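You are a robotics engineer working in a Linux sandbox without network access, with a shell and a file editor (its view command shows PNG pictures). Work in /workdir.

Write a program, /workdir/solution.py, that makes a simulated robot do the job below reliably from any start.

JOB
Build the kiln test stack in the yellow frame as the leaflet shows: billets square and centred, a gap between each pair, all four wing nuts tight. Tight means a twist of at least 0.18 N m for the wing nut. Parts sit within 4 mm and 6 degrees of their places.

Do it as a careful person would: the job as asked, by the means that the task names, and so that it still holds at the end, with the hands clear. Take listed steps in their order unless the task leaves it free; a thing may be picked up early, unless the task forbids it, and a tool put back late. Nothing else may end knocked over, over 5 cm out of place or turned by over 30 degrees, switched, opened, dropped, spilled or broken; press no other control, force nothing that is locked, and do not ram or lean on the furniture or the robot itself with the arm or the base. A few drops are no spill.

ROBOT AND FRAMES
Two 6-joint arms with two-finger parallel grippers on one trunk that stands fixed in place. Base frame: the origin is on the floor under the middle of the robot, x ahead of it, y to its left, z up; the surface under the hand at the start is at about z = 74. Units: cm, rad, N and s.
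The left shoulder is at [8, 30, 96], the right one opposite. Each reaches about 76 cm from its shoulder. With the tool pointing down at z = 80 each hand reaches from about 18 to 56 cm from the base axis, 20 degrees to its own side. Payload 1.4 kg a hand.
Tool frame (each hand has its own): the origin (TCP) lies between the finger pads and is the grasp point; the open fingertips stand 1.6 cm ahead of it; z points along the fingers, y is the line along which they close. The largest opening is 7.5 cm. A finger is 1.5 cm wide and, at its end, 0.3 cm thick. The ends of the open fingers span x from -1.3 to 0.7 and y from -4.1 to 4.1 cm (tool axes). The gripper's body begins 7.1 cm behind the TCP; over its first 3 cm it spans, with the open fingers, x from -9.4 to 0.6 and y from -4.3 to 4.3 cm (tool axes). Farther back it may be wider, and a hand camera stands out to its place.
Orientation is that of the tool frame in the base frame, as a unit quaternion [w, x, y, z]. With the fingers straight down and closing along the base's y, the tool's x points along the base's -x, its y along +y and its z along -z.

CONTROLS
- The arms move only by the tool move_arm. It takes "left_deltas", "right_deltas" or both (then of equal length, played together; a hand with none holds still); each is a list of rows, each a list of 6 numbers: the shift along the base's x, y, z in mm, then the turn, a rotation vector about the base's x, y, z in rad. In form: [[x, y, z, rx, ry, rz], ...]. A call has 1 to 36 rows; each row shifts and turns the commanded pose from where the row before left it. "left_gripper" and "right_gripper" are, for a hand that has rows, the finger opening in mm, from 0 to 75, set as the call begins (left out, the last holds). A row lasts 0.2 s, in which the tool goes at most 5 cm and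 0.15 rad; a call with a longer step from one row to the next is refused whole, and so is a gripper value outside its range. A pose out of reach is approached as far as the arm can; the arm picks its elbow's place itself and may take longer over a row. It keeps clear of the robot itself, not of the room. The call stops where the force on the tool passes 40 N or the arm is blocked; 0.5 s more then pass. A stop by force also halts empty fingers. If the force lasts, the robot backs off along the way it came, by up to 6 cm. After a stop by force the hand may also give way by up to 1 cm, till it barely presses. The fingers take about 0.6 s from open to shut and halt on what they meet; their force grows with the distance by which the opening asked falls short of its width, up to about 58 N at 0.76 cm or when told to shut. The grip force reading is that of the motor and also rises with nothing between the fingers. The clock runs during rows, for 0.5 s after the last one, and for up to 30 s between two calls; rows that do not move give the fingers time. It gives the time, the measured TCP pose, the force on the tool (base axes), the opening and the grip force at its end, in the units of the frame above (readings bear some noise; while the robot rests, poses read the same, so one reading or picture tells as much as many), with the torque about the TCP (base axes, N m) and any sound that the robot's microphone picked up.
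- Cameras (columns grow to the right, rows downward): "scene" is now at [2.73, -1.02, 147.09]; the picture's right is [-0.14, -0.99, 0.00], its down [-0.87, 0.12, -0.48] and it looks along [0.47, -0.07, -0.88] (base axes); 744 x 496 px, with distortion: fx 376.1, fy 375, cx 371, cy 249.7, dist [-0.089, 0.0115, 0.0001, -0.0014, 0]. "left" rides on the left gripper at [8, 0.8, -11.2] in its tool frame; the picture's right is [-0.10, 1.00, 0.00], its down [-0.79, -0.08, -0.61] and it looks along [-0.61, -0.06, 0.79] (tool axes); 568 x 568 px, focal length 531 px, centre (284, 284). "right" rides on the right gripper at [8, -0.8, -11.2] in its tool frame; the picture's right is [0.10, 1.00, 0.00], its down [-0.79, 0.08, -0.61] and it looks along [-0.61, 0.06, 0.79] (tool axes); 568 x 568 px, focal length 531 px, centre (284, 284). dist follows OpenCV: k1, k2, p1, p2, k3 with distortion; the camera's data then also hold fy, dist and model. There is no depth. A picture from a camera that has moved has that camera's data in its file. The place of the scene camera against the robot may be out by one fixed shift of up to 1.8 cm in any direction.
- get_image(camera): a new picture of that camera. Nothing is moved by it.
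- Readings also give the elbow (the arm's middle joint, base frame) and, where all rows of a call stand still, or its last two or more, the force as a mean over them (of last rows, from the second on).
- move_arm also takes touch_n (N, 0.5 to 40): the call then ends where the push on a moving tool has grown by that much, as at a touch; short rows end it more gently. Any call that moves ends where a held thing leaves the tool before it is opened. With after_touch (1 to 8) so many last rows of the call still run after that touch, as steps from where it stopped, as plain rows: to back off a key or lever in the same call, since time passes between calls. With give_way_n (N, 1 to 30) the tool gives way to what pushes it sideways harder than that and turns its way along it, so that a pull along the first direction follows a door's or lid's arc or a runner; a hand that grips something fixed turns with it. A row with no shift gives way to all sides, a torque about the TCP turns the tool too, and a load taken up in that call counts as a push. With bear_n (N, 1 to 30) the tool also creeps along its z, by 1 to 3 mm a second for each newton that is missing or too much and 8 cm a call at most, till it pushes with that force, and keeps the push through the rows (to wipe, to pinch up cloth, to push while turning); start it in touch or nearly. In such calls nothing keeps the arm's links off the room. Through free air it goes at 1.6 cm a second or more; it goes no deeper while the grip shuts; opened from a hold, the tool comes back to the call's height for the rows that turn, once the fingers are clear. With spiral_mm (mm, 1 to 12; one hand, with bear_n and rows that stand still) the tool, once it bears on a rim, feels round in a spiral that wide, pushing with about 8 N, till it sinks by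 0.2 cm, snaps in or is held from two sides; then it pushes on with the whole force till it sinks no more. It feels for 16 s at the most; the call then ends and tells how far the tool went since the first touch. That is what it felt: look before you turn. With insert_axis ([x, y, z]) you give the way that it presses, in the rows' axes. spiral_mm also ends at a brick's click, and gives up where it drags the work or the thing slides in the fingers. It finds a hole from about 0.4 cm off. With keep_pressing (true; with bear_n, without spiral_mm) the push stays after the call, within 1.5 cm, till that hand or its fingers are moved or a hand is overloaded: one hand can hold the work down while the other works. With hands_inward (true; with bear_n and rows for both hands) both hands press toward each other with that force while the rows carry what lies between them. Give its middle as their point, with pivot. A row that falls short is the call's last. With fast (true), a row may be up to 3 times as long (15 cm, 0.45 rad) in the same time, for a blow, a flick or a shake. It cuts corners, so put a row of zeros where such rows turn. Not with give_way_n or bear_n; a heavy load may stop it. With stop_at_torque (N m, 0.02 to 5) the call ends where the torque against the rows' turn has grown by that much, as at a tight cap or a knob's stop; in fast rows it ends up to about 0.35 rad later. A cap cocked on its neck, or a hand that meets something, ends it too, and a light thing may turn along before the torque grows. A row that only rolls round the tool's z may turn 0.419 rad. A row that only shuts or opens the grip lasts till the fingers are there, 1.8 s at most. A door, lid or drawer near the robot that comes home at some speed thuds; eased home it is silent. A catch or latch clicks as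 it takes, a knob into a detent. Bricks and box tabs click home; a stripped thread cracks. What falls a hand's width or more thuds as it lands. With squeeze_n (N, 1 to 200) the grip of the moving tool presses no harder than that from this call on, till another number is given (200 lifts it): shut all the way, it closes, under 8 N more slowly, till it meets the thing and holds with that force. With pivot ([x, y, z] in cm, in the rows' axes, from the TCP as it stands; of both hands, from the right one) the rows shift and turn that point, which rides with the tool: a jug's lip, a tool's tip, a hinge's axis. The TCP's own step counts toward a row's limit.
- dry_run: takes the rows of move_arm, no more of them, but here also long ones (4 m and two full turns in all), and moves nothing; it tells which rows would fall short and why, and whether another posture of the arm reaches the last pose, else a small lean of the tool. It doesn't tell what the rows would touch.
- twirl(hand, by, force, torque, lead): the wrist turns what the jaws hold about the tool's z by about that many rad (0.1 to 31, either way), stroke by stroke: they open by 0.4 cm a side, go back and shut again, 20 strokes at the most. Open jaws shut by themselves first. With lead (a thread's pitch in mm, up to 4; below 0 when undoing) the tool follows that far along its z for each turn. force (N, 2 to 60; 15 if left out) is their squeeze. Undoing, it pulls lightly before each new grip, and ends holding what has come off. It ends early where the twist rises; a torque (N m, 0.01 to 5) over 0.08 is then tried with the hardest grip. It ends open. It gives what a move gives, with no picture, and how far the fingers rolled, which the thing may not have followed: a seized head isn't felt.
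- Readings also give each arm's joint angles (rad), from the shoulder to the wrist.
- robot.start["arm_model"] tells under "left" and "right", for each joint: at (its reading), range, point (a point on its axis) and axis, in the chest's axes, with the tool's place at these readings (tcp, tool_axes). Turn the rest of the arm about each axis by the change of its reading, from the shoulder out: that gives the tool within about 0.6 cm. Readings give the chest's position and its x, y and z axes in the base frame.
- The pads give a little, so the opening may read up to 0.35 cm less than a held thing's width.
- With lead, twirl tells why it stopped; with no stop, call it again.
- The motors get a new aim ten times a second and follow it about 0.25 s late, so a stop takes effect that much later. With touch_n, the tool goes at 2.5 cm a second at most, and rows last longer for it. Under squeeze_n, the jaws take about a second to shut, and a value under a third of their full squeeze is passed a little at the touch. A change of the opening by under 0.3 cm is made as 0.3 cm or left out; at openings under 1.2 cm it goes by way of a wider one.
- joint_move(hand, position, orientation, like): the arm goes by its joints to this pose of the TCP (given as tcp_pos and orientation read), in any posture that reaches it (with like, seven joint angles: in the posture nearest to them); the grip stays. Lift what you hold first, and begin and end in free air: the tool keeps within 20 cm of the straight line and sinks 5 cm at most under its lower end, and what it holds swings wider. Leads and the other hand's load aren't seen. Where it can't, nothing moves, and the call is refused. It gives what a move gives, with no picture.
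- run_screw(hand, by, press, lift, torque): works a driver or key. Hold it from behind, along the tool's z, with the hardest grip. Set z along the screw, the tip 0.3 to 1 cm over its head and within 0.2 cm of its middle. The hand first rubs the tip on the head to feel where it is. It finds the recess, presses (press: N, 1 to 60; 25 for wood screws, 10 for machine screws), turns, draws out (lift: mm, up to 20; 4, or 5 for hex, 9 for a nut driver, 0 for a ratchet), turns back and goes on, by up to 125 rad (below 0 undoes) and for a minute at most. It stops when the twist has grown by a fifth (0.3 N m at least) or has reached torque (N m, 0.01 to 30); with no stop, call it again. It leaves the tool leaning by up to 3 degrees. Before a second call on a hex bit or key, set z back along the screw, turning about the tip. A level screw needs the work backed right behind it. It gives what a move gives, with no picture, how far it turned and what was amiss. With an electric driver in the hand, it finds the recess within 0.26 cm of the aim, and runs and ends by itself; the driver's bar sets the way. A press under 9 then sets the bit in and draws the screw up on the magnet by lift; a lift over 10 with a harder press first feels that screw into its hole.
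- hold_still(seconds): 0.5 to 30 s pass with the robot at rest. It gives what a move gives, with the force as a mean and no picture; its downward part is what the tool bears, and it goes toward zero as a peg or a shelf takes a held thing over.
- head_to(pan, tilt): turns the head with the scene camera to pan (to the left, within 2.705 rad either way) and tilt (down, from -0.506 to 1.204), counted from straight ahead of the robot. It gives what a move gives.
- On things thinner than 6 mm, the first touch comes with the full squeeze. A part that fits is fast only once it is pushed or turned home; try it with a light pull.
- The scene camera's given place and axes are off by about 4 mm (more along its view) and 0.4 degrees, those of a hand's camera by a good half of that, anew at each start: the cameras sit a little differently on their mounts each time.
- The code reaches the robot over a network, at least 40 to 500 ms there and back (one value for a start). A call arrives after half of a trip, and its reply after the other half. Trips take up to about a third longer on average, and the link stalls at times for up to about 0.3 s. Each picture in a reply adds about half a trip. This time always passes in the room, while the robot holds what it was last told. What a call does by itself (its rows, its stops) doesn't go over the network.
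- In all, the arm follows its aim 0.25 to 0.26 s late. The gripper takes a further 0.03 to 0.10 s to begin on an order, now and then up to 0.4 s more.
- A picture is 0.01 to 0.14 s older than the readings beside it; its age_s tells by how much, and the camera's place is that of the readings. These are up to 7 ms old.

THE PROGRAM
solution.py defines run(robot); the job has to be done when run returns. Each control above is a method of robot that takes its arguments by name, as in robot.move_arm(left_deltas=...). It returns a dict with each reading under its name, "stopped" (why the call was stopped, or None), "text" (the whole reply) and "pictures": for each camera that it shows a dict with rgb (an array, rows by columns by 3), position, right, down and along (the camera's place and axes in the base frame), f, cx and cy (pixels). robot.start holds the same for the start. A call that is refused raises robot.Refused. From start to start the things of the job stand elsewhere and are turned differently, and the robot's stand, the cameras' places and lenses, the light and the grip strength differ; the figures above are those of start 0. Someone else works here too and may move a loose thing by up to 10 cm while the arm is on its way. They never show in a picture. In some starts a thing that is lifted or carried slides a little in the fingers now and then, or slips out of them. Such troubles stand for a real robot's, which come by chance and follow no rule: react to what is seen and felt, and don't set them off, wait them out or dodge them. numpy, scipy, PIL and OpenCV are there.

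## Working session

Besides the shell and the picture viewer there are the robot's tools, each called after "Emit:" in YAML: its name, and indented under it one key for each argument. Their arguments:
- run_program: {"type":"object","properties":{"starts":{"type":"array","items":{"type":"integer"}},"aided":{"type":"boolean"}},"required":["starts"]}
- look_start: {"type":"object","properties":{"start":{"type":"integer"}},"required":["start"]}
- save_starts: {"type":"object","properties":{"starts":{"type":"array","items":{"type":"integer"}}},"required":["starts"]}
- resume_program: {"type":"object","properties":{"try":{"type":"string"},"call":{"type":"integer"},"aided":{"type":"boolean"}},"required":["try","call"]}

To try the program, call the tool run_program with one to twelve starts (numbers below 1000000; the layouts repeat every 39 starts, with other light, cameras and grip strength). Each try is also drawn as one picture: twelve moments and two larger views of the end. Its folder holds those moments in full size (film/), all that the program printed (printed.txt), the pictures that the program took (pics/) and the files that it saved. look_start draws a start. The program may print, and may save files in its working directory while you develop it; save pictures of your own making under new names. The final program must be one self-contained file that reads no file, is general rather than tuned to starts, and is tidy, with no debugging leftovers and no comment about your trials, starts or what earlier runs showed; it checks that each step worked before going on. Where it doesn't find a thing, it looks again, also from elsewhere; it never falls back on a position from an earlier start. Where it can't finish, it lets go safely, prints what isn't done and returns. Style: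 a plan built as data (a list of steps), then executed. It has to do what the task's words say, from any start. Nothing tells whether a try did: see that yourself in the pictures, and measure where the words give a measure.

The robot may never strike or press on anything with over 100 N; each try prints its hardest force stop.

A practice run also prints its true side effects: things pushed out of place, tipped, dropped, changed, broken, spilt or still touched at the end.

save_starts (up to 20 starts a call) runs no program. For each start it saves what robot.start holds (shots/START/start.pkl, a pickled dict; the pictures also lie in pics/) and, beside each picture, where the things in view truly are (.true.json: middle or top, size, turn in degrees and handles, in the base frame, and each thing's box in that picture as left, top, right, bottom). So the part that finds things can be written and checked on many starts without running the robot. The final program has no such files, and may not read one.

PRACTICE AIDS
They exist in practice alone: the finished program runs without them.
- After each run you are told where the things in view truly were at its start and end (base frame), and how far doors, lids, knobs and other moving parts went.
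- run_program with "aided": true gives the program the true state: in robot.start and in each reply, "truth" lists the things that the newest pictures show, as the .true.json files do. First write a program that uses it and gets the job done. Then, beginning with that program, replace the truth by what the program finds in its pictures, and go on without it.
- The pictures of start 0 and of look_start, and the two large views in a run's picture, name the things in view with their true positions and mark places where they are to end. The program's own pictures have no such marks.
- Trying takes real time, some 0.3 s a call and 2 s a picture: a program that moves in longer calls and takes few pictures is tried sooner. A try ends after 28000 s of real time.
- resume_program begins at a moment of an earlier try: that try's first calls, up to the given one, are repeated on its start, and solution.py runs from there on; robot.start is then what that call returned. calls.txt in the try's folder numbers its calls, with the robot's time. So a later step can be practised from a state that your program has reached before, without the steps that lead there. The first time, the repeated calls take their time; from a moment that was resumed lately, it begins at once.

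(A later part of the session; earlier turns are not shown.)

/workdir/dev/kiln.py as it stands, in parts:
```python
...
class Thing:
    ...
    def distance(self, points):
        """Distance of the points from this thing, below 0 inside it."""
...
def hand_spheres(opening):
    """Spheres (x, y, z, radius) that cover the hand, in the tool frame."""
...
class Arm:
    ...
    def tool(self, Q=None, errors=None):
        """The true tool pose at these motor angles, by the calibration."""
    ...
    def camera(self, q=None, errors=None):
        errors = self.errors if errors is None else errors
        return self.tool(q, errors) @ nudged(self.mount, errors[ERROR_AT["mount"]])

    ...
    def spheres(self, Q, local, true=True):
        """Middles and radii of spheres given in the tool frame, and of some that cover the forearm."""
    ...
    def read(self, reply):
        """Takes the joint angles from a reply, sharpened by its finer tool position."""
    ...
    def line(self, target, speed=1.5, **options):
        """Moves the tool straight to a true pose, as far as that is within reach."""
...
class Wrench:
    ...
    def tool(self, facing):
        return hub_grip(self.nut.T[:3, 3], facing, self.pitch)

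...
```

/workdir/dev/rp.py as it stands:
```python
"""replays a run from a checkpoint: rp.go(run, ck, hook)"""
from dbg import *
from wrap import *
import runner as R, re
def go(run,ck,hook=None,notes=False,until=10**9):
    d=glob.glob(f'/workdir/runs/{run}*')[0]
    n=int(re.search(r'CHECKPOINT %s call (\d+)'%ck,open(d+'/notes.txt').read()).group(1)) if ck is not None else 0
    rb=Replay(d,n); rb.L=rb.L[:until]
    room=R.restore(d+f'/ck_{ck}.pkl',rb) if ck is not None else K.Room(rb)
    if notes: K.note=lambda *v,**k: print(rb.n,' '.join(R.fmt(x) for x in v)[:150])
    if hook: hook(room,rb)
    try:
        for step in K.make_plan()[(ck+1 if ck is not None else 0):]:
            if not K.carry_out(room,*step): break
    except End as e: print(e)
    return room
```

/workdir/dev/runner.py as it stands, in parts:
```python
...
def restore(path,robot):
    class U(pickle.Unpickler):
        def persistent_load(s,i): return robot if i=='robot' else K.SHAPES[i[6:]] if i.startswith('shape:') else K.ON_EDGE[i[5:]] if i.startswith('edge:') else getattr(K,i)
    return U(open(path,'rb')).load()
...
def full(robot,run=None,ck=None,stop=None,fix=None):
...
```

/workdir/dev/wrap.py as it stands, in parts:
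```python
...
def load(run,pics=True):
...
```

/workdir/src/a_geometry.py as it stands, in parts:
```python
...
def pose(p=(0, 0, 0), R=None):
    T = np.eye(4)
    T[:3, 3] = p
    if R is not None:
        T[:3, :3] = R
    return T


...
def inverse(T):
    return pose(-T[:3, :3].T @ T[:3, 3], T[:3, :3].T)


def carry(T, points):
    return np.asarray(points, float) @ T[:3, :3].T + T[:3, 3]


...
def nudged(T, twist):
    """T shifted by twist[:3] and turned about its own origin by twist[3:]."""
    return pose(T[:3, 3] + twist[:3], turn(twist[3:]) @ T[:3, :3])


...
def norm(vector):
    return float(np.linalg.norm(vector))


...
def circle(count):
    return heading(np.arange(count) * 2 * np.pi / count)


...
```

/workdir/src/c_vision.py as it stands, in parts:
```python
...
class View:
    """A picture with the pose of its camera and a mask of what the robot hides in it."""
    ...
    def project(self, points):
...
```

View /workdir/dev/m.png

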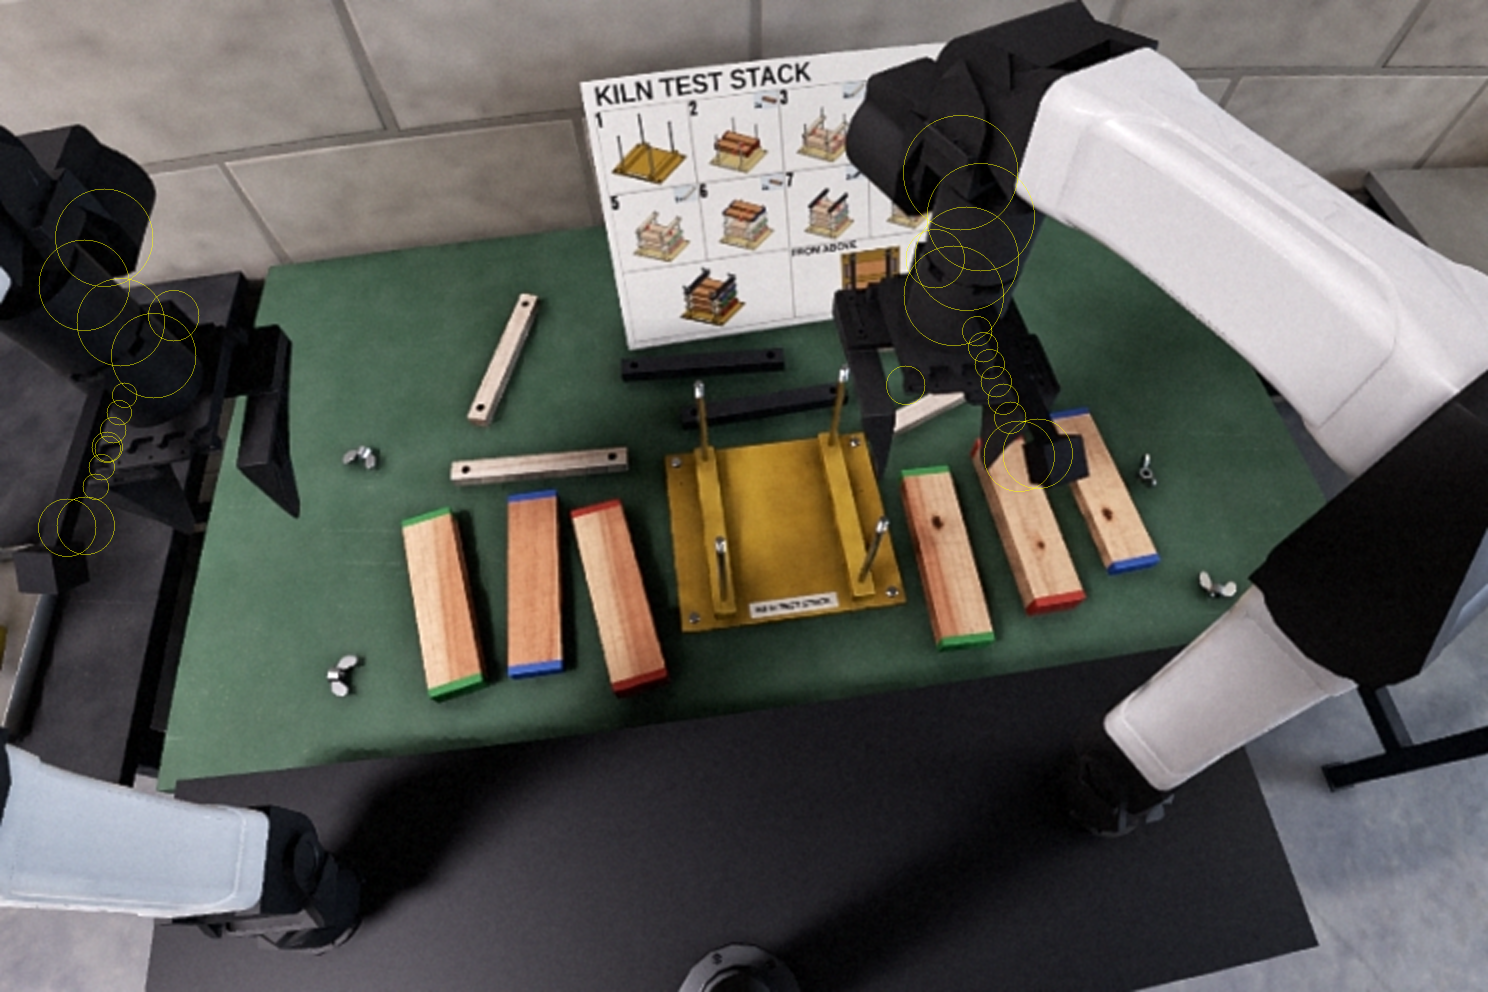

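View /workdir/runs/047_start249/film/03_634s.png

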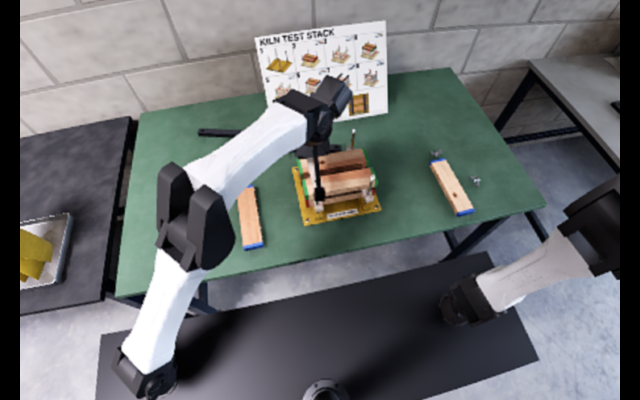

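```bash
cd /workdir/dev; cat > /tmp/a.py <<'E'
from rp import *
ims=[]
for run in ('047_start245','047_start249','047_start253','047_start254','047_start255','047_start258'):
    d=glob.glob(f'/workdir/runs/{run}*')[0]
    st,L=load(run)
    room=R.restore(d+'/ck_0.pkl',None)
    v=K.View(st['pictures']['scene']); v.T=K.nudged(v.T,room.scene_error)
    k=5
    im=np.clip((v.rgb[...,::-1]/255.)**0.55*255,0,255).astype(np.uint8)
    im=cv2.resize(im,None,fx=k,fy=k,interpolation=cv2.INTER_CUBIC)
    for arm in room.arms:
        arm.local=K.pose(); arm.held=None; arm.read(st)
        m,r=arm.spheres(arm.q,K.hand_spheres(7.5))
        for mm,rr in list(zip(m,r))[-15:-6]:
            p=v.project(np.array([mm]))
            dd=np.linalg.norm(mm-v.T[:3,3])
            cv2.circle(im,tuple(np.rint((p[0]+.5)*k).astype(int)),int(rr/dd*376*k),(0,255,255),1)
        C=arm.camera()
        c=(v.project(C[None,:3,3])[0]+.5)*k
        for i,col in enumerate([(0,0,255),(0,255,0),(255,0,0)]):
            e=(v.project((C[:3,3]+2*C[:3,i])[None])[0]+.5)*k
            cv2.line(im,tuple(c.astype(int)),tuple(e.astype(int)),col,1)
        x,y=c.astype(int)
        pad=cv2.copyMakeBorder(im,200,200,200,200,0)
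        ims.append(pad[y+200-190:y+200+170,x+200-170:x+200+170])
cv2.imwrite('m.png',np.vstack([np.hstack(ims[i:i+4]) for i in (0,4,8)]))
E
PYTHONPATH=.:$PYTHONPATH python /tmp/a.py
```

```text
Traceback (most recent call last):
  File "/tmp/a.py", line 26, in <module>
    cv2.imwrite('m.png',np.vstack([np.hstack(ims[i:i+4]) for i in (0,4,8)]))
                        ~~~~~~~~~^^^^^^^^^^^^^^^^^^^^^^^^^^^^^^^^^^^^^^^^^^
ValueError: all the input array dimensions except for the concatenation axis must match exactly, but along dimension 1, the array at index 0 has size 1360 and the array at index 1 has size 680
```

View /workdir/dev/m.png

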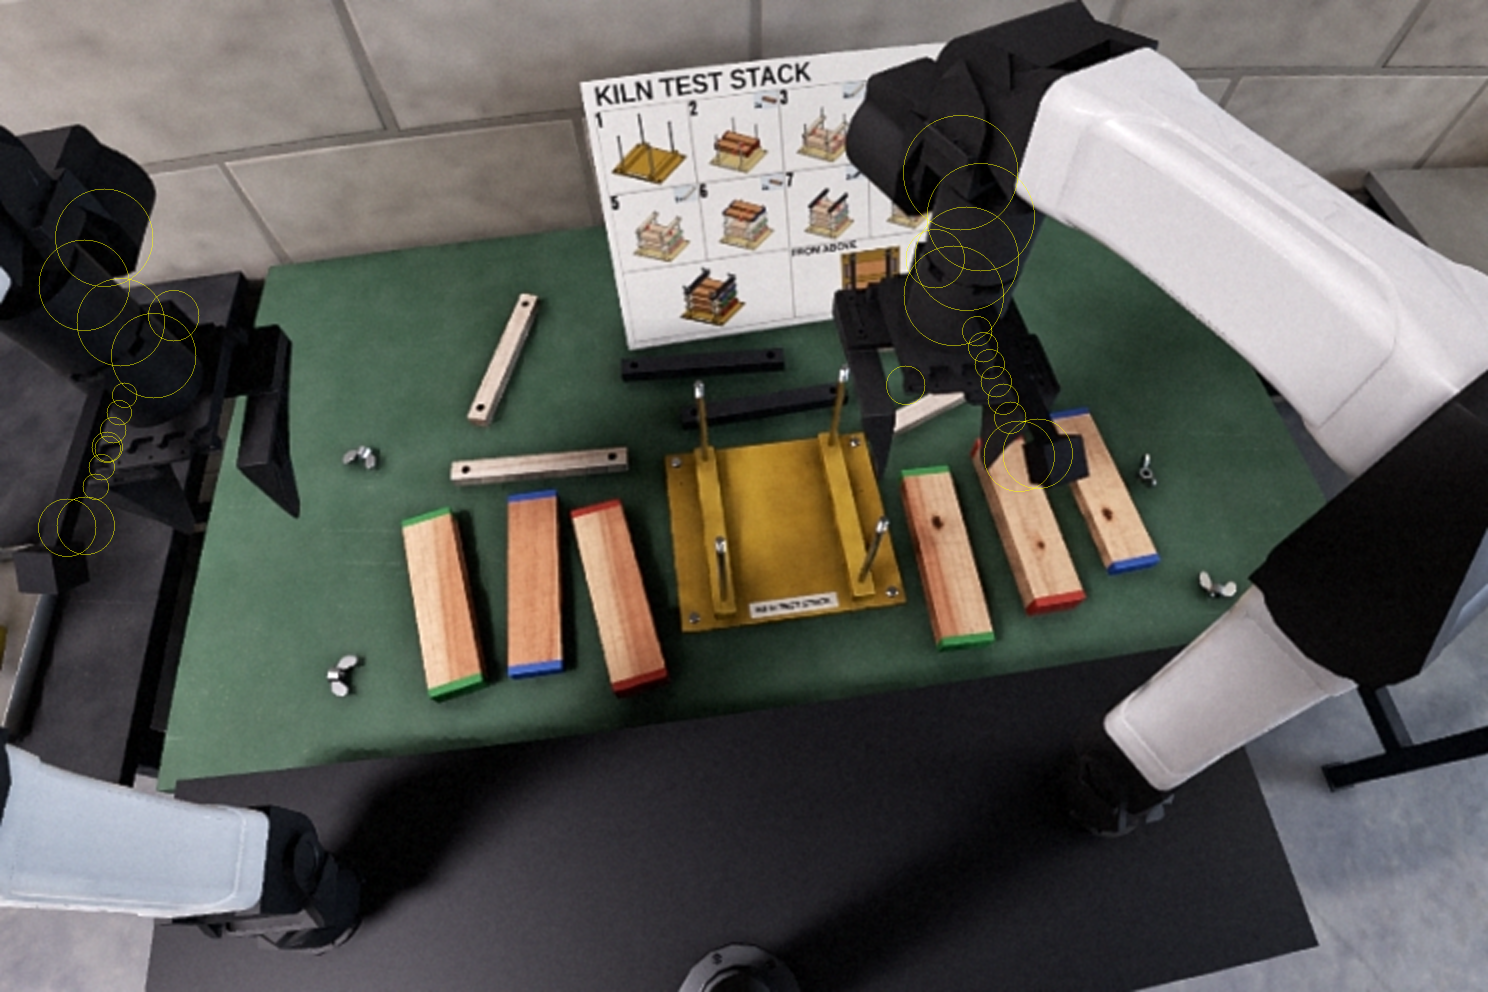

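```bash
cd /workdir/dev; sed -i 's/pad=cv2.copyMakeBorder(im,200,200,200,200,0)/pad=cv2.copyMakeBorder(im,900,900,900,900,0)/; s/ims.append(pad\[y+200-190:y+200+170,x+200-170:x+200+170\])/ims.append(pad[y+900-190:y+900+170,x+900-170:x+900+170])/' /tmp/a.py; PYTHONPATH=.:$PYTHONPATH python /tmp/a.py
```

```text
(no output)
```

View /workdir/dev/m.png

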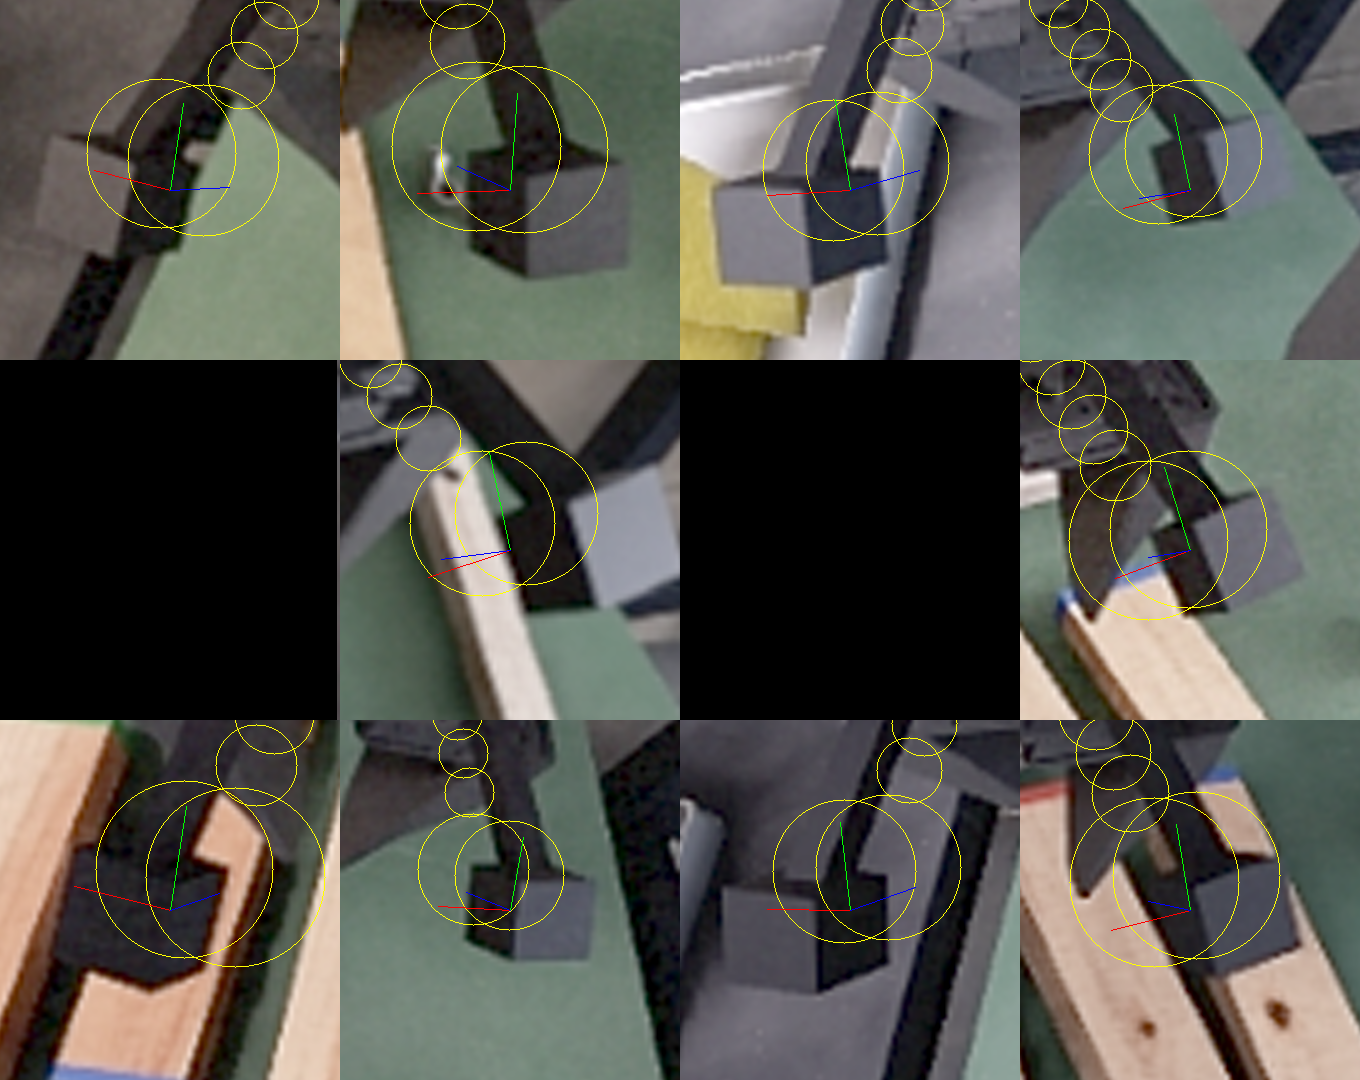

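```bash
cd /workdir/dev; cat > /tmp/a.py <<'E'
from rp import *
import itertools
ims=[]
d0,h=float(sys.argv[1]),float(sys.argv[2])
for run in ('047_start245','047_start249','047_start255','047_start258','047_start259','047_start260'):
    d=glob.glob(f'/workdir/runs/{run}*')[0]
    st,L=load(run)
    room=R.restore(d+'/ck_0.pkl',None)
    v=K.View(st['pictures']['scene']); v.T=K.nudged(v.T,room.scene_error)
    k=3
    im=np.clip((v.rgb[...,::-1]/255.)**0.55*255,0,255).astype(np.uint8)
    im=cv2.resize(im,None,fx=k,fy=k,interpolation=cv2.INTER_CUBIC)
    def P(p): return tuple(np.rint((v.project(np.array([p]))[0]+.5)*k).astype(int))
    for arm in room.arms:
        arm.local=K.pose(); arm.held=None; arm.read(st)
        C=arm.camera(); T=arm.tool()
        cs=np.array(list(itertools.product((-h,h),(-h,h),(-d0-h,-d0+h))))
        for a,b in itertools.combinations(cs,2):
            if (a!=b).sum()==1: cv2.line(im,P(K.carry(C,a)),P(K.carry(C,b)),(0,255,255),1)
        mid=K.carry(C,(0,0,-d0))
        print(K.carry(K.inverse(T),mid))
        for z,col in ((-11,(0,0,255)),(-13,(0,255,0)),(-15,(255,0,0))):
            cv2.line(im,P(mid),P(K.carry(T,(-4.4,0,z))),col,1)
        x,y=P(mid)
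        pad=cv2.copyMakeBorder(im,900,900,900,900,0)
        ims.append(pad[y+900-290:y+900+70,x+900-170:x+900+170])
cv2.imwrite('m.png',np.vstack([np.hstack(ims[i:i+4]) for i in (0,4,8)]))
E
PYTHONPATH=.:$PYTHONPATH python /tmp/a.py 1.8 1.2
```

```text
[  8.98   0.8  -12.32]
[  9.19  -0.71 -12.48]
[  8.66   0.97 -12.46]
[  9.19  -0.74 -12.32]
[  9.26   0.88 -12.75]
[  9.49  -0.82 -12.93]
[  9.23   0.94 -12.48]
[  9.01  -0.72 -12.34]
[  9.1    0.81 -12.81]
[  9.15  -0.9  -12.93]
[  9.24   0.87 -12.72]
[  9.07  -0.66 -12.55]
```

View /workdir/dev/m.png

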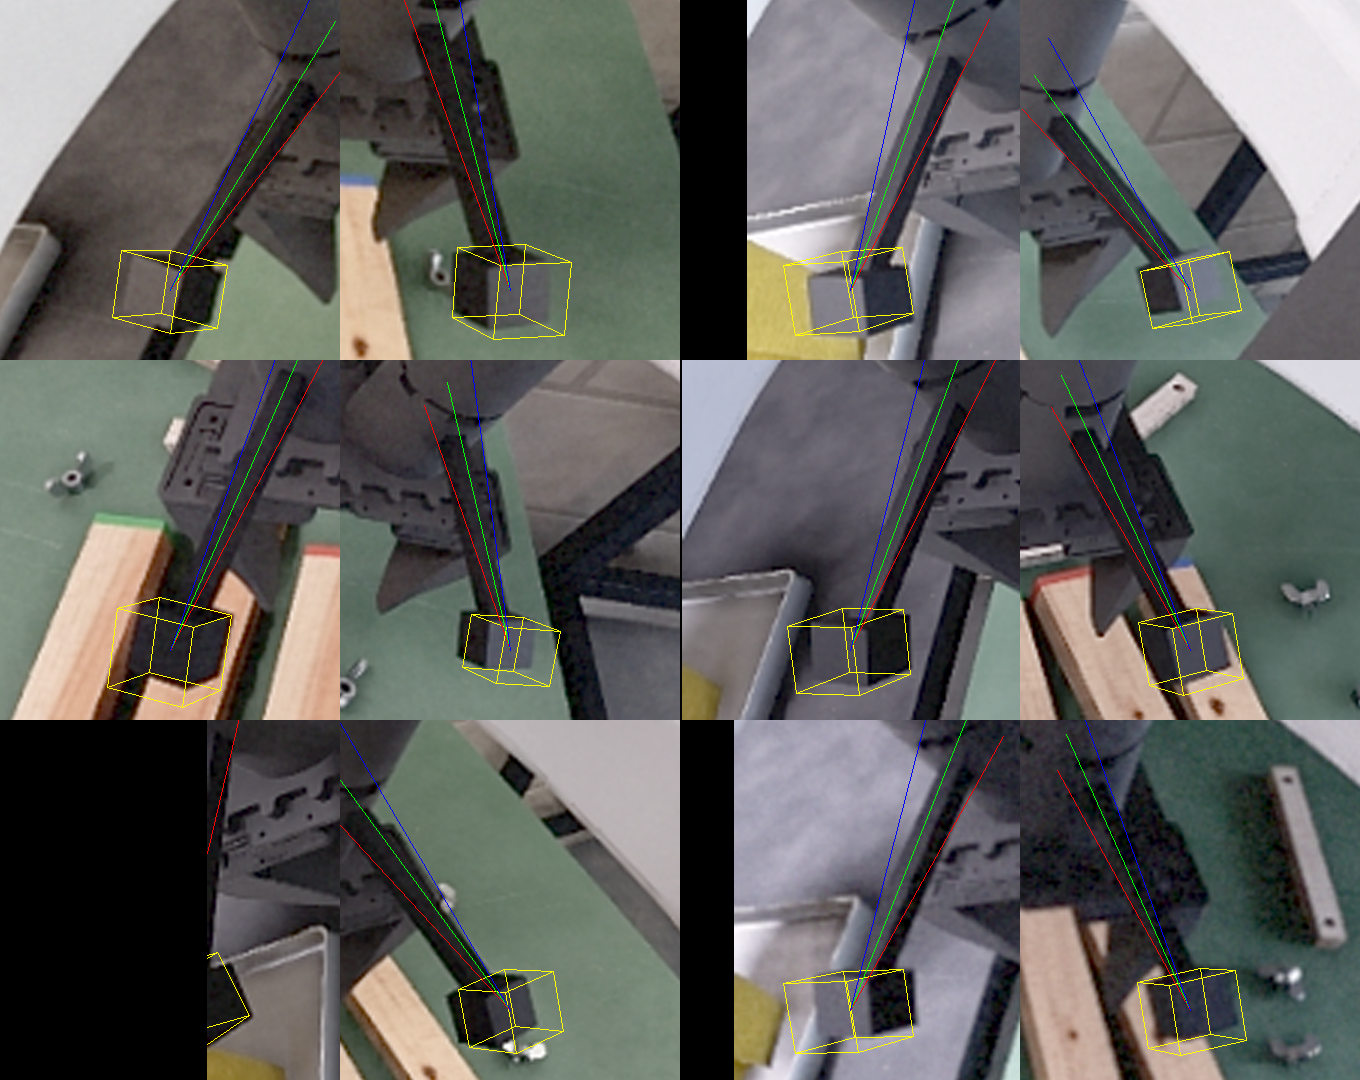

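```bash
cd /workdir/dev; ls -t | head -50; grep -n "hand_spheres" ../src/*.py; grep -l "plan_drag" *.py
```

```text
m.png
__pycache__
final_out.py
kiln.py
final.py
hd.py
held.pkl
ms.py
ms.pkl
pt.py
sv3.py
e4.py
lf3.py
e3.py
lf2.py
lf.py
nt.sh
runner.py
e2.py
e1.py
body2.pkl
body2.py
n17.py
n16.py
n15.py
acc4.py
acc3.py
acc2.py
truth043.py
n14.py
n13.py
n12.py
t_pinch.py
e15.py
e14.py
lo.py
e13.py
n11.py
e12.py
te.py
e11.py
kiln_old.py
e10.py
w1.py
e9.py
n10.py
w3.py
mk1.py
acc.py
w2.py
../src/e_arm.py:22:def hand_spheres(opening):
../src/e_arm.py:202:        middles, radii = self.spheres(self.q, hand_spheres(self.opening))
../src/f_room.py:37:    local = hand_spheres(arm.opening if opening is None else opening)
../src/j_nuts.py:72:        gaps = clearance(*arm.spheres(Q, hand_spheres(7.5)), room.things())
final_out.py
kiln.py
kiln_old.py
p7.py
```

```bash
cd /workdir; cat src/j_nuts.py; cat src/k_turning.py
```

```text
# ---------------------------------------------------------------- taking up the wing nuts

WING_END = np.array([0, 0, 1.57])       # midway between the flat ends of the wings
PINCH = np.array([0.0, 0, 1.0])         # where the pads hold those ends, tool frame
NUT_OPENING = 5.2
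LEANS = np.array([-0.45, -0.3, -0.15, 0, 0.15, 0.3, 0.45, 0.6, 0.78])    # of a hand at the table
RESTS = ((0, 0), (np.pi / 2, 0), (np.pi / 2, 0.3), (np.pi / 2, -0.3), (2.0, 0))    # tip and roll of a nut at rest
LEAD_IN = 0.8                           # how far a nut slides down its rod before the thread begins


def resting(x, y, yaw, tip=0.0, roll=0.0, level=TABLE):
    """A nut on a level surface, tipped about the line of its wings and rolled about its bore."""
    T = flat(x, y, level, yaw) @ pose(R=turn(X * tip) @ turn(Z * roll))
    return raised(T, level - lowest_of(T, NUT_CORNERS))


def hub_of(nut):
    return carry(nut.T, Z)


def spot_nut(view, place, radius, others, level=TABLE, needed=0.66):
    """The nut that best explains the edges near a place on a level surface, or None."""
    line = np.arange(-radius, radius + 0.01, 0.17)
    shifts = np.stack(np.meshgrid(line, line), -1).reshape(-1, 2)
    shifts = shifts[np.linalg.norm(shifts, axis=1) < radius]
    shifts = np.c_[shifts, np.zeros(len(shifts))]
    middle = np.r_[place[:2], level + 1.0]
    free, below = (clearance((middle + shifts - down * Z)[:, None], np.zeros(1), others) for down in (0, 1))
    shifts = shifts[(free > 0.5) & (below < 1.2)]
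    moves = (view.project(middle + shifts) - view.project(middle))[:, None]
    guesses = []
    for tip, roll in RESTS if len(shifts) else ():
        found = []
        for yaw in np.arange(0, 2 * np.pi if tip else np.pi, np.pi / 16):
            nut = Thing("nut", resting(*place[:2], yaw, tip, roll, level))
            nut.T[:2, 3] -= nut.T[:2, 2]
            edges = Edges(view, nut, [], 6)
            if len(edges.points) > 15:
                scores = edges.agreement(2, moves).mean(1)
                nut.T = shifted(nut.T, shifts[scores.argmax()])
                found.append((scores.max(), nut))
        guesses += sorted(found, key=lambda guess: -guess[0])[:3]
    best = 0.38, None
    for _, nut in guesses:
        ray = unit(nut.T[:3, 3] - view.T[:3, 3])
        doubt = spread((0.25, 0.25, 0.2), (0, 0, 0.15)) + rocking(nut) + moving(0.3 * ray / ray[2])
        fit = Fit([view], [nut], {nut: doubt}, others, spacing=3).search(2).refine()
        edges = Edges(view, nut, others, 3)
        score = edges.agreement(1).sum() / max(len(edges.points), 110)
        ray = nut.T[:3, 3] - view.T[:3, 3]
        nut.T = shifted(nut.T, ray * (level - lowest_of(nut.T, NUT_CORNERS)) / ray[2])
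        if score > best[0] and fit.support()[0] > needed and not overlaps(nut, others):
            best = score, nut
            nut.support = fit.support()  # DEV
    nut = best[1]  # DEV
    note("nut", best[0], *((nut.support, nut.T[:3, 3], np.degrees(yaw_of(nut.T)), np.degrees(tip_of(datum(nut))), np.degrees(np.arcsin(nut.T[2, 0]))) if nut else ("none", place)), view=view, things=[nut])
    return best[1]


def vantages(room, place, distance):
    """Arms and postures that have the hand's camera about this far from a place, with a clear sight of it. The best first."""
    around = place + Z + distance * np.vstack([0.04 * circle(4), 0.15 * circle(8)])
    stack = [room.frame] + [part for part in room.parts if part.placed]
    ways = list(itertools.product((0, -0.7, 0.7, -1.3, 1.3), (0, 0.3, 0.6), (0, 4, 8)))
    looks = []
    for arm in room.arms:
        tools = []
        for swing, lean, farther in ways:
            R = turn(Z * (bearing_of(arm, pose(place)) + swing)) @ turn(-Y * lean) @ DOWN
            tools.append(pose(place - R @ (arm.mount[:3, 3] + (distance + farther) * SIGHT), R))
        Q, reached = arm.solve(tools)
        gaps = clearance(*arm.spheres(Q, hand_spheres(7.5)), room.things())
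        usable = reached & (Q[:, 2] > STRAIGHT_ELBOW) & (gaps > 0.6) & (arm_clearance(arm, Q, [], 7.5) > 0)
        for i in np.flatnonzero(usable):
            swing, lean, farther = ways[i]
            hidden = np.any([thing.covers(carry(tools[i], arm.mount[:3, 3]), around) for thing in stack], 0).mean()
            cost = tightness(arm, Q[i]) + 0.3 * swing ** 2 + 3 * lean + 0.6 * farther + 0.05 * norm(place - arm.points[0])
            looks.append((cost + 10 * hidden + 5 * max(1.5 - gaps[i], 0) + room.variety(), arm, Q[i]))
    return [(arm, q) for _, arm, q in sorted(looks, key=lambda look: look[0])]


def glance(room, nut):
    """Finds from close by how the nuts lie around one whose place is only roughly known."""
    place = nut.T[:3, 3] + Z
    for arm, q in vantages(room, place, 21)[:3]:
        room.go(arm, q, 7.5)
        view = room.look(arm)
        near = [part for part in room.loose("nut") if norm(hub_of(part) - place) < 5]
        found = []
        for radius in (2.5, 6, 6):
            seen = spot_nut(view, place, radius, room.things(*near) + found, needed=0.73 - 0.01 * room.setbacks)
            if seen:
                found.append(seen)
            elif radius > 3:
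                break
        if found:
            arm.fit(view, found, {seen: sliding(seen, 1.5, 1.5, 0.1) + rocking(seen) for seen in found}, room.things(*near))
            room.parts = [part for part in room.parts if part not in near] + found
            return
    room.dismiss(nut)


def choose_nut(room, goal):
    """The handiest loose nut for a rod, seen from close by. One that has dropped on the frame comes first."""
    def effort(nut):
        other_side = (goal[1, 3] - room.frame.T[1, 3]) * (nut.T[1, 3] - room.frame.T[1, 3]) < 0
        return other_side + 0.01 * norm(nut.T[:3, 3] - goal[:3, 3]) + room.variety() - 2 * (hub_of(nut)[2] > TABLE + 1.4)

    while room.loose("nut"):
        nut = min(room.loose("nut"), key=effort)
        if nut.shape is not NUT_ANY_WAY:
            return nut
        glance(room, nut)
    raise Trouble("no loose wing nut is in sight")


def nut_grip(pitch):
    """The tool pose, in a nut's frame, that holds it by the ends of its wings."""
    R = turn(X * pitch) @ turn(Z * np.pi / 2) @ DOWN
    return pose(WING_END - R @ PINCH, R)


def hub_grip(point, facing, pitch):
    """The tool pose that has the fingers on both sides of a hub that stands at a point."""
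    R = turn(Z * facing) @ turn(-Y * pitch) @ DOWN
    corner = point + 0.35 * Z - (0.63 - 0.8 * pitch) * heading(facing)
    return pose(corner - R @ (0.63, 0, TIP[2]), R)


def nut_picks(room, arm, nut):
    """The ways to take a nut from the table: cost, which way round, and the pitch against it."""
    options = [(way, lean - tip_of(datum(nut) @ way), lean) for way in (pose(), HALF_TURN) for lean in LEANS]
    tools = [datum(nut) @ way @ nut_grip(pitch) for way, pitch, _ in options]
    costs = access(room, arm, nut, tools, HOVER, [NUT_OPENING], 0.12)[0]
    return [(cost + lean ** 2, way, pitch) for cost, (way, pitch, lean) in zip(costs, options) if np.isfinite(cost)]


def rod_approach(room, arm, nut, goal, pitch):
    """The cost of setting a nut on its rod with a grip of this pitch, and the nut's best pose there."""
    swings = np.array([0, -0.35, 0.35, -0.7, 0.7, -1.1, 1.1])
    goals = [flat(*goal[:3, 3], bearing_of(arm, goal) + swing - np.pi / 2) for swing in swings]
    tools = [raised(T, -LEAD_IN - 0.2) @ nut_grip(pitch) for T in goals]
    costs = access(room, arm, nut, tools, 4, [NUT_OPENING], 0.15)[0] + 0.5 * np.abs(swings) + 7 * pitch ** 2
    return costs.min(), goals[costs.argmin()]


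def plan_nut(room, nut, goal):
    """The next move of a nut: to its rod, or to a spot where it stands better. None if there is none."""
    picks = {arm: nut_picks(room, arm, nut) for arm in room.arms}
    finals = {arm: [rod_approach(room, arm, nut, goal, lean) for lean in LEANS] for arm in room.arms}
    moves = []
    for arm, options in picks.items():
        for cost, way, pitch in options if is_upright(nut) else ():
            final, end = finals[arm][np.abs(LEANS - pitch).argmin()]
            moves.append(Move(cost + final, arm, nut, way @ nut_grip(pitch), NUT_OPENING, end @ way))
    direct = cheapest(moves)
    if direct and direct.cost < 2.5:
        return direct
    stand = {arm: [(ends[i][0], LEANS[i]) for i in best_of(np.array([cost for cost, _ in ends]), 2)]
             for arm, ends in finals.items()}
    lie = {arm: [(0.0, LEANS[-1] - np.pi / 2), (0.0, LEANS[0] + np.pi / 2)] for arm in room.arms}
    return (cheapest([direct, plan_nut_relay(room, nut, picks, 0.0, stand)])
            or plan_nut_relay(room, nut, picks, np.pi / 2, lie) or plan_pinch(room, nut))


def nut_spots(room, nut):
    """Free places on the table for a nut, as x, y and yaw."""
    x, y, _ = nut.T[:3, 3]
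    spots = np.vstack([room.random.normal((x, y, 0), (2, 2, 9), (40, 3)),
                       room.random.uniform((25, y - 40, -4), (55, y + 40, 4), (160, 3))])
    places = np.c_[spots[:, :2], np.full(len(spots), TABLE + 1)]
    return spots[(clearance(places[:, None], np.ones(1), room.things(nut), False) > 2.9) & room.table.on_table(places, 4)]


def plan_pinch(room, nut):
    """A move to a handier spot with the nut held across its hub, for where its wings' ends can't be got at."""
    foot = flat(*hub_of(nut)[:2], lowest_of(nut.T, NUT_CORNERS), yaw_of(datum(nut)))
    tools = np.array([hub_grip(foot[:3, 3], yaw_of(foot) + way, lean) for way in (0, np.pi) for lean in LEANS])
    shifts = np.array([flat(x, y, TABLE, yaw) @ inverse(foot) for x, y, yaw in nut_spots(room, nut)])
    moves = []
    for arm in room.arms if len(shifts) else ():
        costs, openings = access(room, arm, nut, tools, HOVER, [4.0, 3.2])
        costs += np.tile(LEANS, 2) ** 2
        for i in best_of(costs, 2):
            ends = shifts @ tools[i]
            total = costs[i] + access(room, arm, nut, ends, HOVER, [NUT_OPENING], 0.1)[0]
            total += 0.2 * np.abs(np.linalg.norm(ends[:, :2, 3] - arm.points[0, :2], axis=1) - 42)
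            total += 0.03 * np.linalg.norm(ends[:, :3, 3] - foot[:3, 3], axis=1)
            moves.append(Move(total.min(), arm, nut, inverse(datum(nut)) @ tools[i], openings[i], shifts[total.argmin()] @ nut.T))
    return cheapest(moves)


def plan_nut_relay(room, nut, picks, tip, onward_grips):
    """The best move to a spot where the nut rests with this tip and can be taken with one of some grips."""
    spots = nut_spots(room, nut)
    rests = np.array([resting(*spot, tip) for spot in spots]).reshape(-1, 4, 4)
    onward = np.full(len(spots), np.inf)
    for arm, way in itertools.product(room.arms, (pose(), HALF_TURN)):
        for cost, pitch in onward_grips[arm] if len(spots) else ():
            if abs(pitch + tip_of(rests[0] @ way)) < 0.8:
                taking = access(room, arm, nut, rests @ way @ nut_grip(pitch), HOVER, [NUT_OPENING], 0.2)[0]
                onward = np.minimum(onward, taking + cost)
    onward += 2.5 + 0.02 * np.linalg.norm(spots[:, :2] - nut.T[:2, 3], axis=1)
    moves = []
    for arm, options in picks.items():
        for cost, way, pitch in sorted(options, key=lambda option: option[0]):
            rest = min((tip, -tip), key=lambda angle: abs(pitch + angle))
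            release = np.clip(pitch + rest, -0.5, 0.88) - pitch
            chosen = best_of(onward, 40)
            if abs(release - rest) < 0.36 and len(chosen) and sum(move.arm is arm for move in moves) < 4:
                goals = np.array([resting(*spot + (0, 0, np.pi * (rest < 0)), release) for spot in spots[chosen]])
                total = onward[chosen] + access(room, arm, nut, goals @ nut_grip(pitch), HOVER, [NUT_OPENING], 0.1)[0]
                total += cost + 5 * (release - rest) ** 2
                moves.append(Move(total.min(), arm, nut, way @ nut_grip(pitch), NUT_OPENING, goals[total.argmin()] @ way))
    return cheapest(moves)


def set_down(room, arm, goal):
    """Puts the held nut on the table. Let go with a small tip, it settles."""
    nut = arm.held
    room.go(arm, arm.solve(raised(tool_for(arm, goal), 2.5))[0])
    room.see_held(arm)
    arm.line(raised(tool_for(arm, goal), -0.15), 1.0)
    note("set down", twist_between(goal, nut.T), arm.force)
    let_go(arm, flat(*hub_of(nut)[:2], TABLE), HOVER)
    seen = spot_nut(room.look(arm), nut.T[:3, 3], 2.0, room.things(nut))
    if seen:
        nut.T = seen.T
    else:
        nut.shape = NUT_ANY_WAY


def set_on_rod(room, arm, goal):
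    """Lowers the held nut over the top of its rod, feeling for the bore.

    The camera is least sure of the nut's distance and tends to overrate it, so the aims lie along its line of sight."""
    nut = arm.held
    room.go(arm, arm.solve(raised(tool_for(arm, goal), 2.5))[0])
    sight = unit(goal[:3, 3] - arm.camera(arm.solve(tool_for(arm, goal), arm.q)[0])[:3, 3])
    for beyond in (0.2, 0.1, 0.35, 0.22, 0.0):
        hover_over(room, arm, shifted(goal, beyond * sight), 3)
        dip(arm, nut.T[2, 3] - goal[2, 3] + LEAD_IN + 0.4)
        note("dipped", twist_between(goal, nut.T), arm.force)
        if nut.T[2, 3] > goal[2, 3] - 0.6:
            arm.feel_in(-Z)
            note("felt", twist_between(goal, nut.T), arm.force, arm.reply["stopped"])
        arm.relax()
        room.see_held(arm)
        offset = nut.T[:3, 3] - goal[:3, 3]
        if offset[2] < -0.6 and norm((offset - 0.3 * sight)[:2]) < 0.4:
            nut.placed = True
            return let_go(arm, flat(*goal[:2, 3], goal[2, 3] - LEAD_IN, yaw_of(nut.T)), 2.5)
        arm.line(raised(arm.tool(), 0.8 - offset[2]))
    raise Trouble("the wing nut doesn't go over its rod")


def bring_nut(room, kind, goal):
    """Brings a wing nut to the top of a rod, standing it up first if it lies on its side."""
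    if room.placed_at(kind, goal):
        return room.placed_at(kind, goal)
    nut = None
    for _ in range(7):
        if not nut or nut.shape is NUT_ANY_WAY:
            nut = choose_nut(room, goal)
        move = plan_nut(room, nut, goal)
        if not move:
            room.dismiss(nut)
            raise Trouble("the wing nut can't be taken as it lies")
        note("nut move", move.arm.side, move.cost, nut.T[:3, 3], is_upright(nut), tip_of(move.grip @ inverse(nut_grip(0))), move.goal[:3, 3], tip_of(move.goal))
        pick(room, move)
        if not lies_low(move.goal):
            set_on_rod(room, move.arm, move.goal)
            return nut
        set_down(room, move.arm, move.goal)
    raise Trouble("the wing nut can't be brought to its rod")


# ---------------------------------------------------------------- turning the wing nuts

THREAD_PITCH = 0.125
BAR_TOP = TABLE + 14.8
WIDE = 6.4          # the opening with which the fingers go back round the wings
TIGHT = 0.45        # N m; well over the job's 0.18, as the joints' friction shows in the reading
LAG = 0.5           # how far the wings may lag behind a grip on the hub
STROKES = ((np.pi, 0.13, 0), (np.pi / 2, LAG, 3), (np.pi / 2, 0.26, 7), (np.pi / 2, 0.13, 10))     # turn, room beyond it, cost
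CLUTCH = 36         # N; a squeeze that lets the hub slip once the nut is tight


def see_on_rod(room, arm, nut):
    """Measures how a nut's wings stand. Its height is kept from the count of turns unless that is far out."""
    view, counted = arm.look(), nut.T
    moves = np.stack(np.meshgrid(*[np.arange(-24, 25, 2)] * 2), -1).reshape(-1, 1, 2)
    scores = {}
    for yaw in np.arange(0, np.pi, np.pi / 24):
        edges = Edges(view, Thing("nut", flat(*counted[:3, 3], yaw)), room.things(nut), 5)
        scores[yaw] = edges.agreement(1, moves).sum(1).max() / max(len(edges.points), 60)
    nut.T = flat(*counted[:3, 3], max(scores, key=scores.get))
    found = arm.fit(view, [nut, *room.landmarks()], {nut: spread((0.03, 0.03, 0.2), (0.005, 0.005, 0.06))}, room.things(), 0.55)
    note("on rod", found, max(scores.values()), nut.T[:3, 3] - (*counted[:2, 3], BAR_TOP), np.degrees(yaw_of(nut.T)), "expected", counted[2, 3] - BAR_TOP, np.degrees(yaw_of(counted)) % 180, view=view, things=[nut, *room.landmarks()])
    height = nut.T[2, 3] if abs(nut.T[2, 3] - counted[2, 3]) > 0.25 else counted[2, 3]
    nut.T = flat(*counted[:2, 3], height, yaw_of(nut.T)) if found else counted
    return found


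class Wrench:
    """One arm that turns a nut clockwise, in strokes of a half or a quarter turn that all end at one facing.

    The fingers hold the hub with the wings between them, or else the ends of the wings."""

    def __init__(self, cost, arm, nut, pitch, end, stroke, spare):
        self.cost, self.arm, self.nut, self.pitch = cost, arm, nut, pitch
        self.end, self.stroke, self.spare = end, stroke, spare

    def tool(self, facing):
        return hub_grip(self.nut.T[:3, 3], facing, self.pitch)

    def facing(self):
        return self.end + wrapped(facing_of(self.arm.tool()) - self.end - 1) + 1

    def swing(self, facing, speed, **options):
        here = self.facing()
        facings = np.linspace(here, facing, int(abs(facing - here) / speed) + 2)[1:]
        return self.arm.follow(self.arm.solve([self.tool(facing) for facing in facings])[0], **options)

    def approach(self, room):
        for share in (0.6, 0.2, 0.9):
            room.go(self.arm, self.arm.solve(raised(self.tool(self.end + share * self.stroke), 2.8))[0], WIDE)
            if see_on_rod(room, self.arm, self.nut):
                return check(self.arm.line(self.tool(self.facing())), "the fingers met something")
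        if self.nut.T[2, 3] > BAR_TOP + 0.6:
            room.forget(self.nut)
        raise Trouble("the wing nut doesn't show on its rod")

    def go_back(self, room):
        """Opens and swings to where the fingers are square to the wings, with the longest way to go.

        A grip on the hub leaves the wings some play, so a grip on their ends needs a look first."""
        if self.stroke < np.pi and not self.by_ends():
            self.arm.set_fingers(WIDE)
            see_on_rod(room, self.arm, self.nut)
        latest = self.end + self.stroke + (LAG if self.stroke < np.pi else self.spare)
        start = min(latest - (latest - yaw_of(self.nut.T)) % self.stroke, self.end + self.stroke + self.spare)
        wait = int(self.arm.opening < NUT_OPENING)
        check(self.swing(start, 0.135, opening=WIDE, wait=wait), "the fingers caught on the wing nut")
        self.arm.settle(self.tool(start), 0.2, tries=2)

    def by_ends(self):
        return self.arm.opening > 3.3

    def turn_to(self, facing, speed, squeeze=200):
        """Turns the nut with the fingers shut on it."""
        before, wait = self.facing(), int(self.arm.opening > NUT_OPENING)
        done = self.swing(facing, speed, opening=0, squeeze_n=squeeze, touching=True, wait=wait)
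        x, y, z = self.nut.T[:3, 3]
        sunk = THREAD_PITCH * (before - self.facing()) / (2 * np.pi)
        self.nut.T = flat(x, y, z - sunk, self.facing() + self.by_ends() * np.pi / 2)
        note("turned", np.degrees(before - self.facing()), twist_between(self.tool(facing), self.arm.tool()), self.arm.opening, self.arm.force, "M", self.twist(), "h", z - BAR_TOP, self.arm.reply["time"], "stop" * (not done))
        check(done or "left the tool" in self.arm.reply["text"], "the hand was stopped on the wing nut")

    def check_grip(self):
        check(1.1 < self.arm.opening < 1.9 or self.by_ends(), "the fingers don't sit square on the wing nut")

    def twist(self):
        lever = (self.arm.tool()[:3, 3] - self.nut.T[:3, 3]) / 100
        return self.arm.torque[2] + np.cross(lever, self.arm.force)[2]

    def tightens(self):
        """Makes one stroke in steps, and tells whether the nut got tight.

        A light grip on the hub gives way before the thread can be harmed. The wings' ends are
        held hard and turned in short steps, so that they never slip out of the fingers."""
        self.turn_to(self.facing() - 0.02, 0.05)
        self.check_grip()
        by_ends, twists = self.by_ends(), [self.twist()]
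        while self.facing() > self.end + 0.05:
            step = (0.12 if max(twists) < 0.25 else 0.075) if by_ends else (0.28 if twists[-1] < 0.17 else 0.14)
            self.turn_to(max(self.end, self.facing() - step), 0.1, 200 if by_ends else CLUTCH)
            twists.append(self.twist())
            giving_way = not by_ends and self.arm.opening > 1.72
            if min(twists[-2:]) > TIGHT or giving_way and max(twists[-2:]) > TIGHT:
                return True
            self.check_grip()
        return False

    def leave(self):
        self.arm.relax()
        self.arm.set_fingers(WIDE)
        self.arm.line(raised(self.arm.tool(), 2.8), 2.5)


def plan_wrench(room, nut):
    wrenches = []
    step = np.pi / 24
    others = room.things(nut, room.frame)
    for arm, pitch in itertools.product(room.arms, (0, 0.15, 0.3, 0.45, 0.6, 0.7, 0.8, 0.87)):
        facings = bearing_of(arm, nut.T) + step * np.arange(-15, 16)
        tools = [hub_grip(nut.T[:3, 3], facing, pitch) for facing in facings]
        Q, reached = arm.solve([[raised(tool, up) for up in (BAR_TOP - nut.T[2, 3], 3)] for tool in tools])
        usable = reached.all(1) & (Q[:, 0, 2] > STRAIGHT_ELBOW - 0.08)
        if usable.any():
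            usable[usable] = arm_clearance(arm, Q[usable, 0], others, WIDE) > -0.1
        costs = np.where(usable, tightness(arm, Q).max(1), np.inf) + 4 * pitch + 0.5 * arm.is_parked() + room.variety()
        for stroke, spare, extra in STROKES:
            count = round((stroke + spare) / step) + 1
            for first in range(len(facings) - count + 1):
                cost = costs[first:first + count].max() + 0.02 * abs(first + count // 2 - 15) + extra
                wrenches.append(Wrench(cost, arm, nut, pitch, facings[first] + step / 2, stroke, spare))
    wrench = cheapest(wrenches)
    check(wrench, "no hand has room to turn the wing nut")
    note("wrench", wrench.arm.side, wrench.cost, wrench.pitch, np.degrees(wrench.end), np.degrees(wrench.stroke), wrench.spare)
    return wrench


def run_down(room, kind, goal):
    """Screws a nut down to just above the bar. Tightened alone, it would lever up the bar's other end."""
    nut = bring_nut(room, kind, goal)
    wrench = plan_wrench(room, nut)
    for _ in range(4):
        wrench.approach(room)
        while nut.T[2, 3] > BAR_TOP + 0.05:
            wrench.go_back(room)
            left = 2 * np.pi * (nut.T[2, 3] - BAR_TOP - 0.04) / THREAD_PITCH
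            wrench.turn_to(max(wrench.end, wrench.facing() - left), 0.135)
            wrench.check_grip()
            check(wrench.twist() < TIGHT or nut.T[2, 3] < BAR_TOP + 0.25, "the wing nut jams above the bar")
        wrench.leave()
        if see_on_rod(room, wrench.arm, nut) and nut.T[2, 3] < BAR_TOP + 0.05:
            return
    raise Trouble("the wing nut doesn't go down its rod")


def tighten(room, kind, goal):
    """Turns a nut on till it is seated and withstands the twist."""
    wrench = plan_wrench(room, room.placed_at(kind, goal))
    wrench.approach(room)
    for _ in range(round(7 * np.pi / wrench.stroke)):
        wrench.go_back(room)
        if wrench.tightens():
            return wrench.leave()
    raise Trouble("the wing nut doesn't get tight")
```

```bash
cd /workdir/dev; nproc; cat > cam1.py <<'E'
from rp import *
import itertools
from multiprocessing import Pool
def cube(arm):
    g=np.array([p for p in itertools.product((-.8,0,.8),repeat=3)])
    return np.c_[K.carry(arm.mount,g+(0,0,-1.35)),np.full(len(g),.3)]
def job(d):
    out=[]
    st,L=load(d)
    notes=open(d+'/notes.txt').read()
    cks=[(int(a),int(b)) for a,b in re.findall(r'CHECKPOINT (\d+) call (\d+)',notes)]
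    for (c,n0),(c1,n1) in zip(cks,cks[1:]):
        room=R.restore(d+f'/ck_{c}.pkl',None)
        for a in room.arms: a.held=None; a.local=K.pose()
        things=[room.frame,room.leaflet]+[p for p in room.parts if p.placed]
        things=[t for t in things if t]
        worst=None
        for n,name,a,r,t in L[n0:n1]:
            if name!='move_arm': continue
            arm=room.arms[0 if 'left_deltas' in a else 1]
            arm.read(r)
            cb=cube(arm); m=K.carry(arm.tool(),cb[:,:3])
            gs=[(m[:,2].min()-.3-K.TABLE,'table')]+[((th.distance(m)-.3).min(),th.kind) for th in things]
            g,kind=min(gs)
            if g<0.5 and (worst is None or g<worst[0]): worst=(g,kind,n,arm.force,np.arccos(-arm.tool()[2,2]))
        if worst: out.append('%s step %d: %.2f %s call %d F %s pitch %.2f'%(d[-12:],c1,*worst))
    return out
if __name__=='__main__':
    with Pool(4) as p:
        for o in p.imap(job,sorted(glob.glob('/workdir/runs/04[67]_*'))):
            for l in o: print(l)
E
time python cam1.py
```

```text
2
046_start246 step 27: 0.25 nut call 1037 F [-0.7  1.6 -0.1] pitch 0.81
046_start250 step 16: 0.46 table call 403 F [0.6 0.  0. ] pitch 1.00
047_start249 step 14: -0.41 green call 505 F [ 2.9  1.9 -0.6] pitch 0.59
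047_start254 step 27: -0.15 nut call 1206 F [-1.6 -4.4  0.1] pitch 0.86
047_start257 step 4: -0.14 frame call 81 F [ 0.2 -0.3 -1.4] pitch 0.31
047_start259 step 5: -0.01 frame call 96 F [-0.1  5.6 -4.5] pitch 0.30
047_start260 step 27: -0.05 nut call 1236 F [ 0.2 -0.9 -0.2] pitch 0.87
real	0m35.942s
user	0m19.758s
sys	0m6.680s
```

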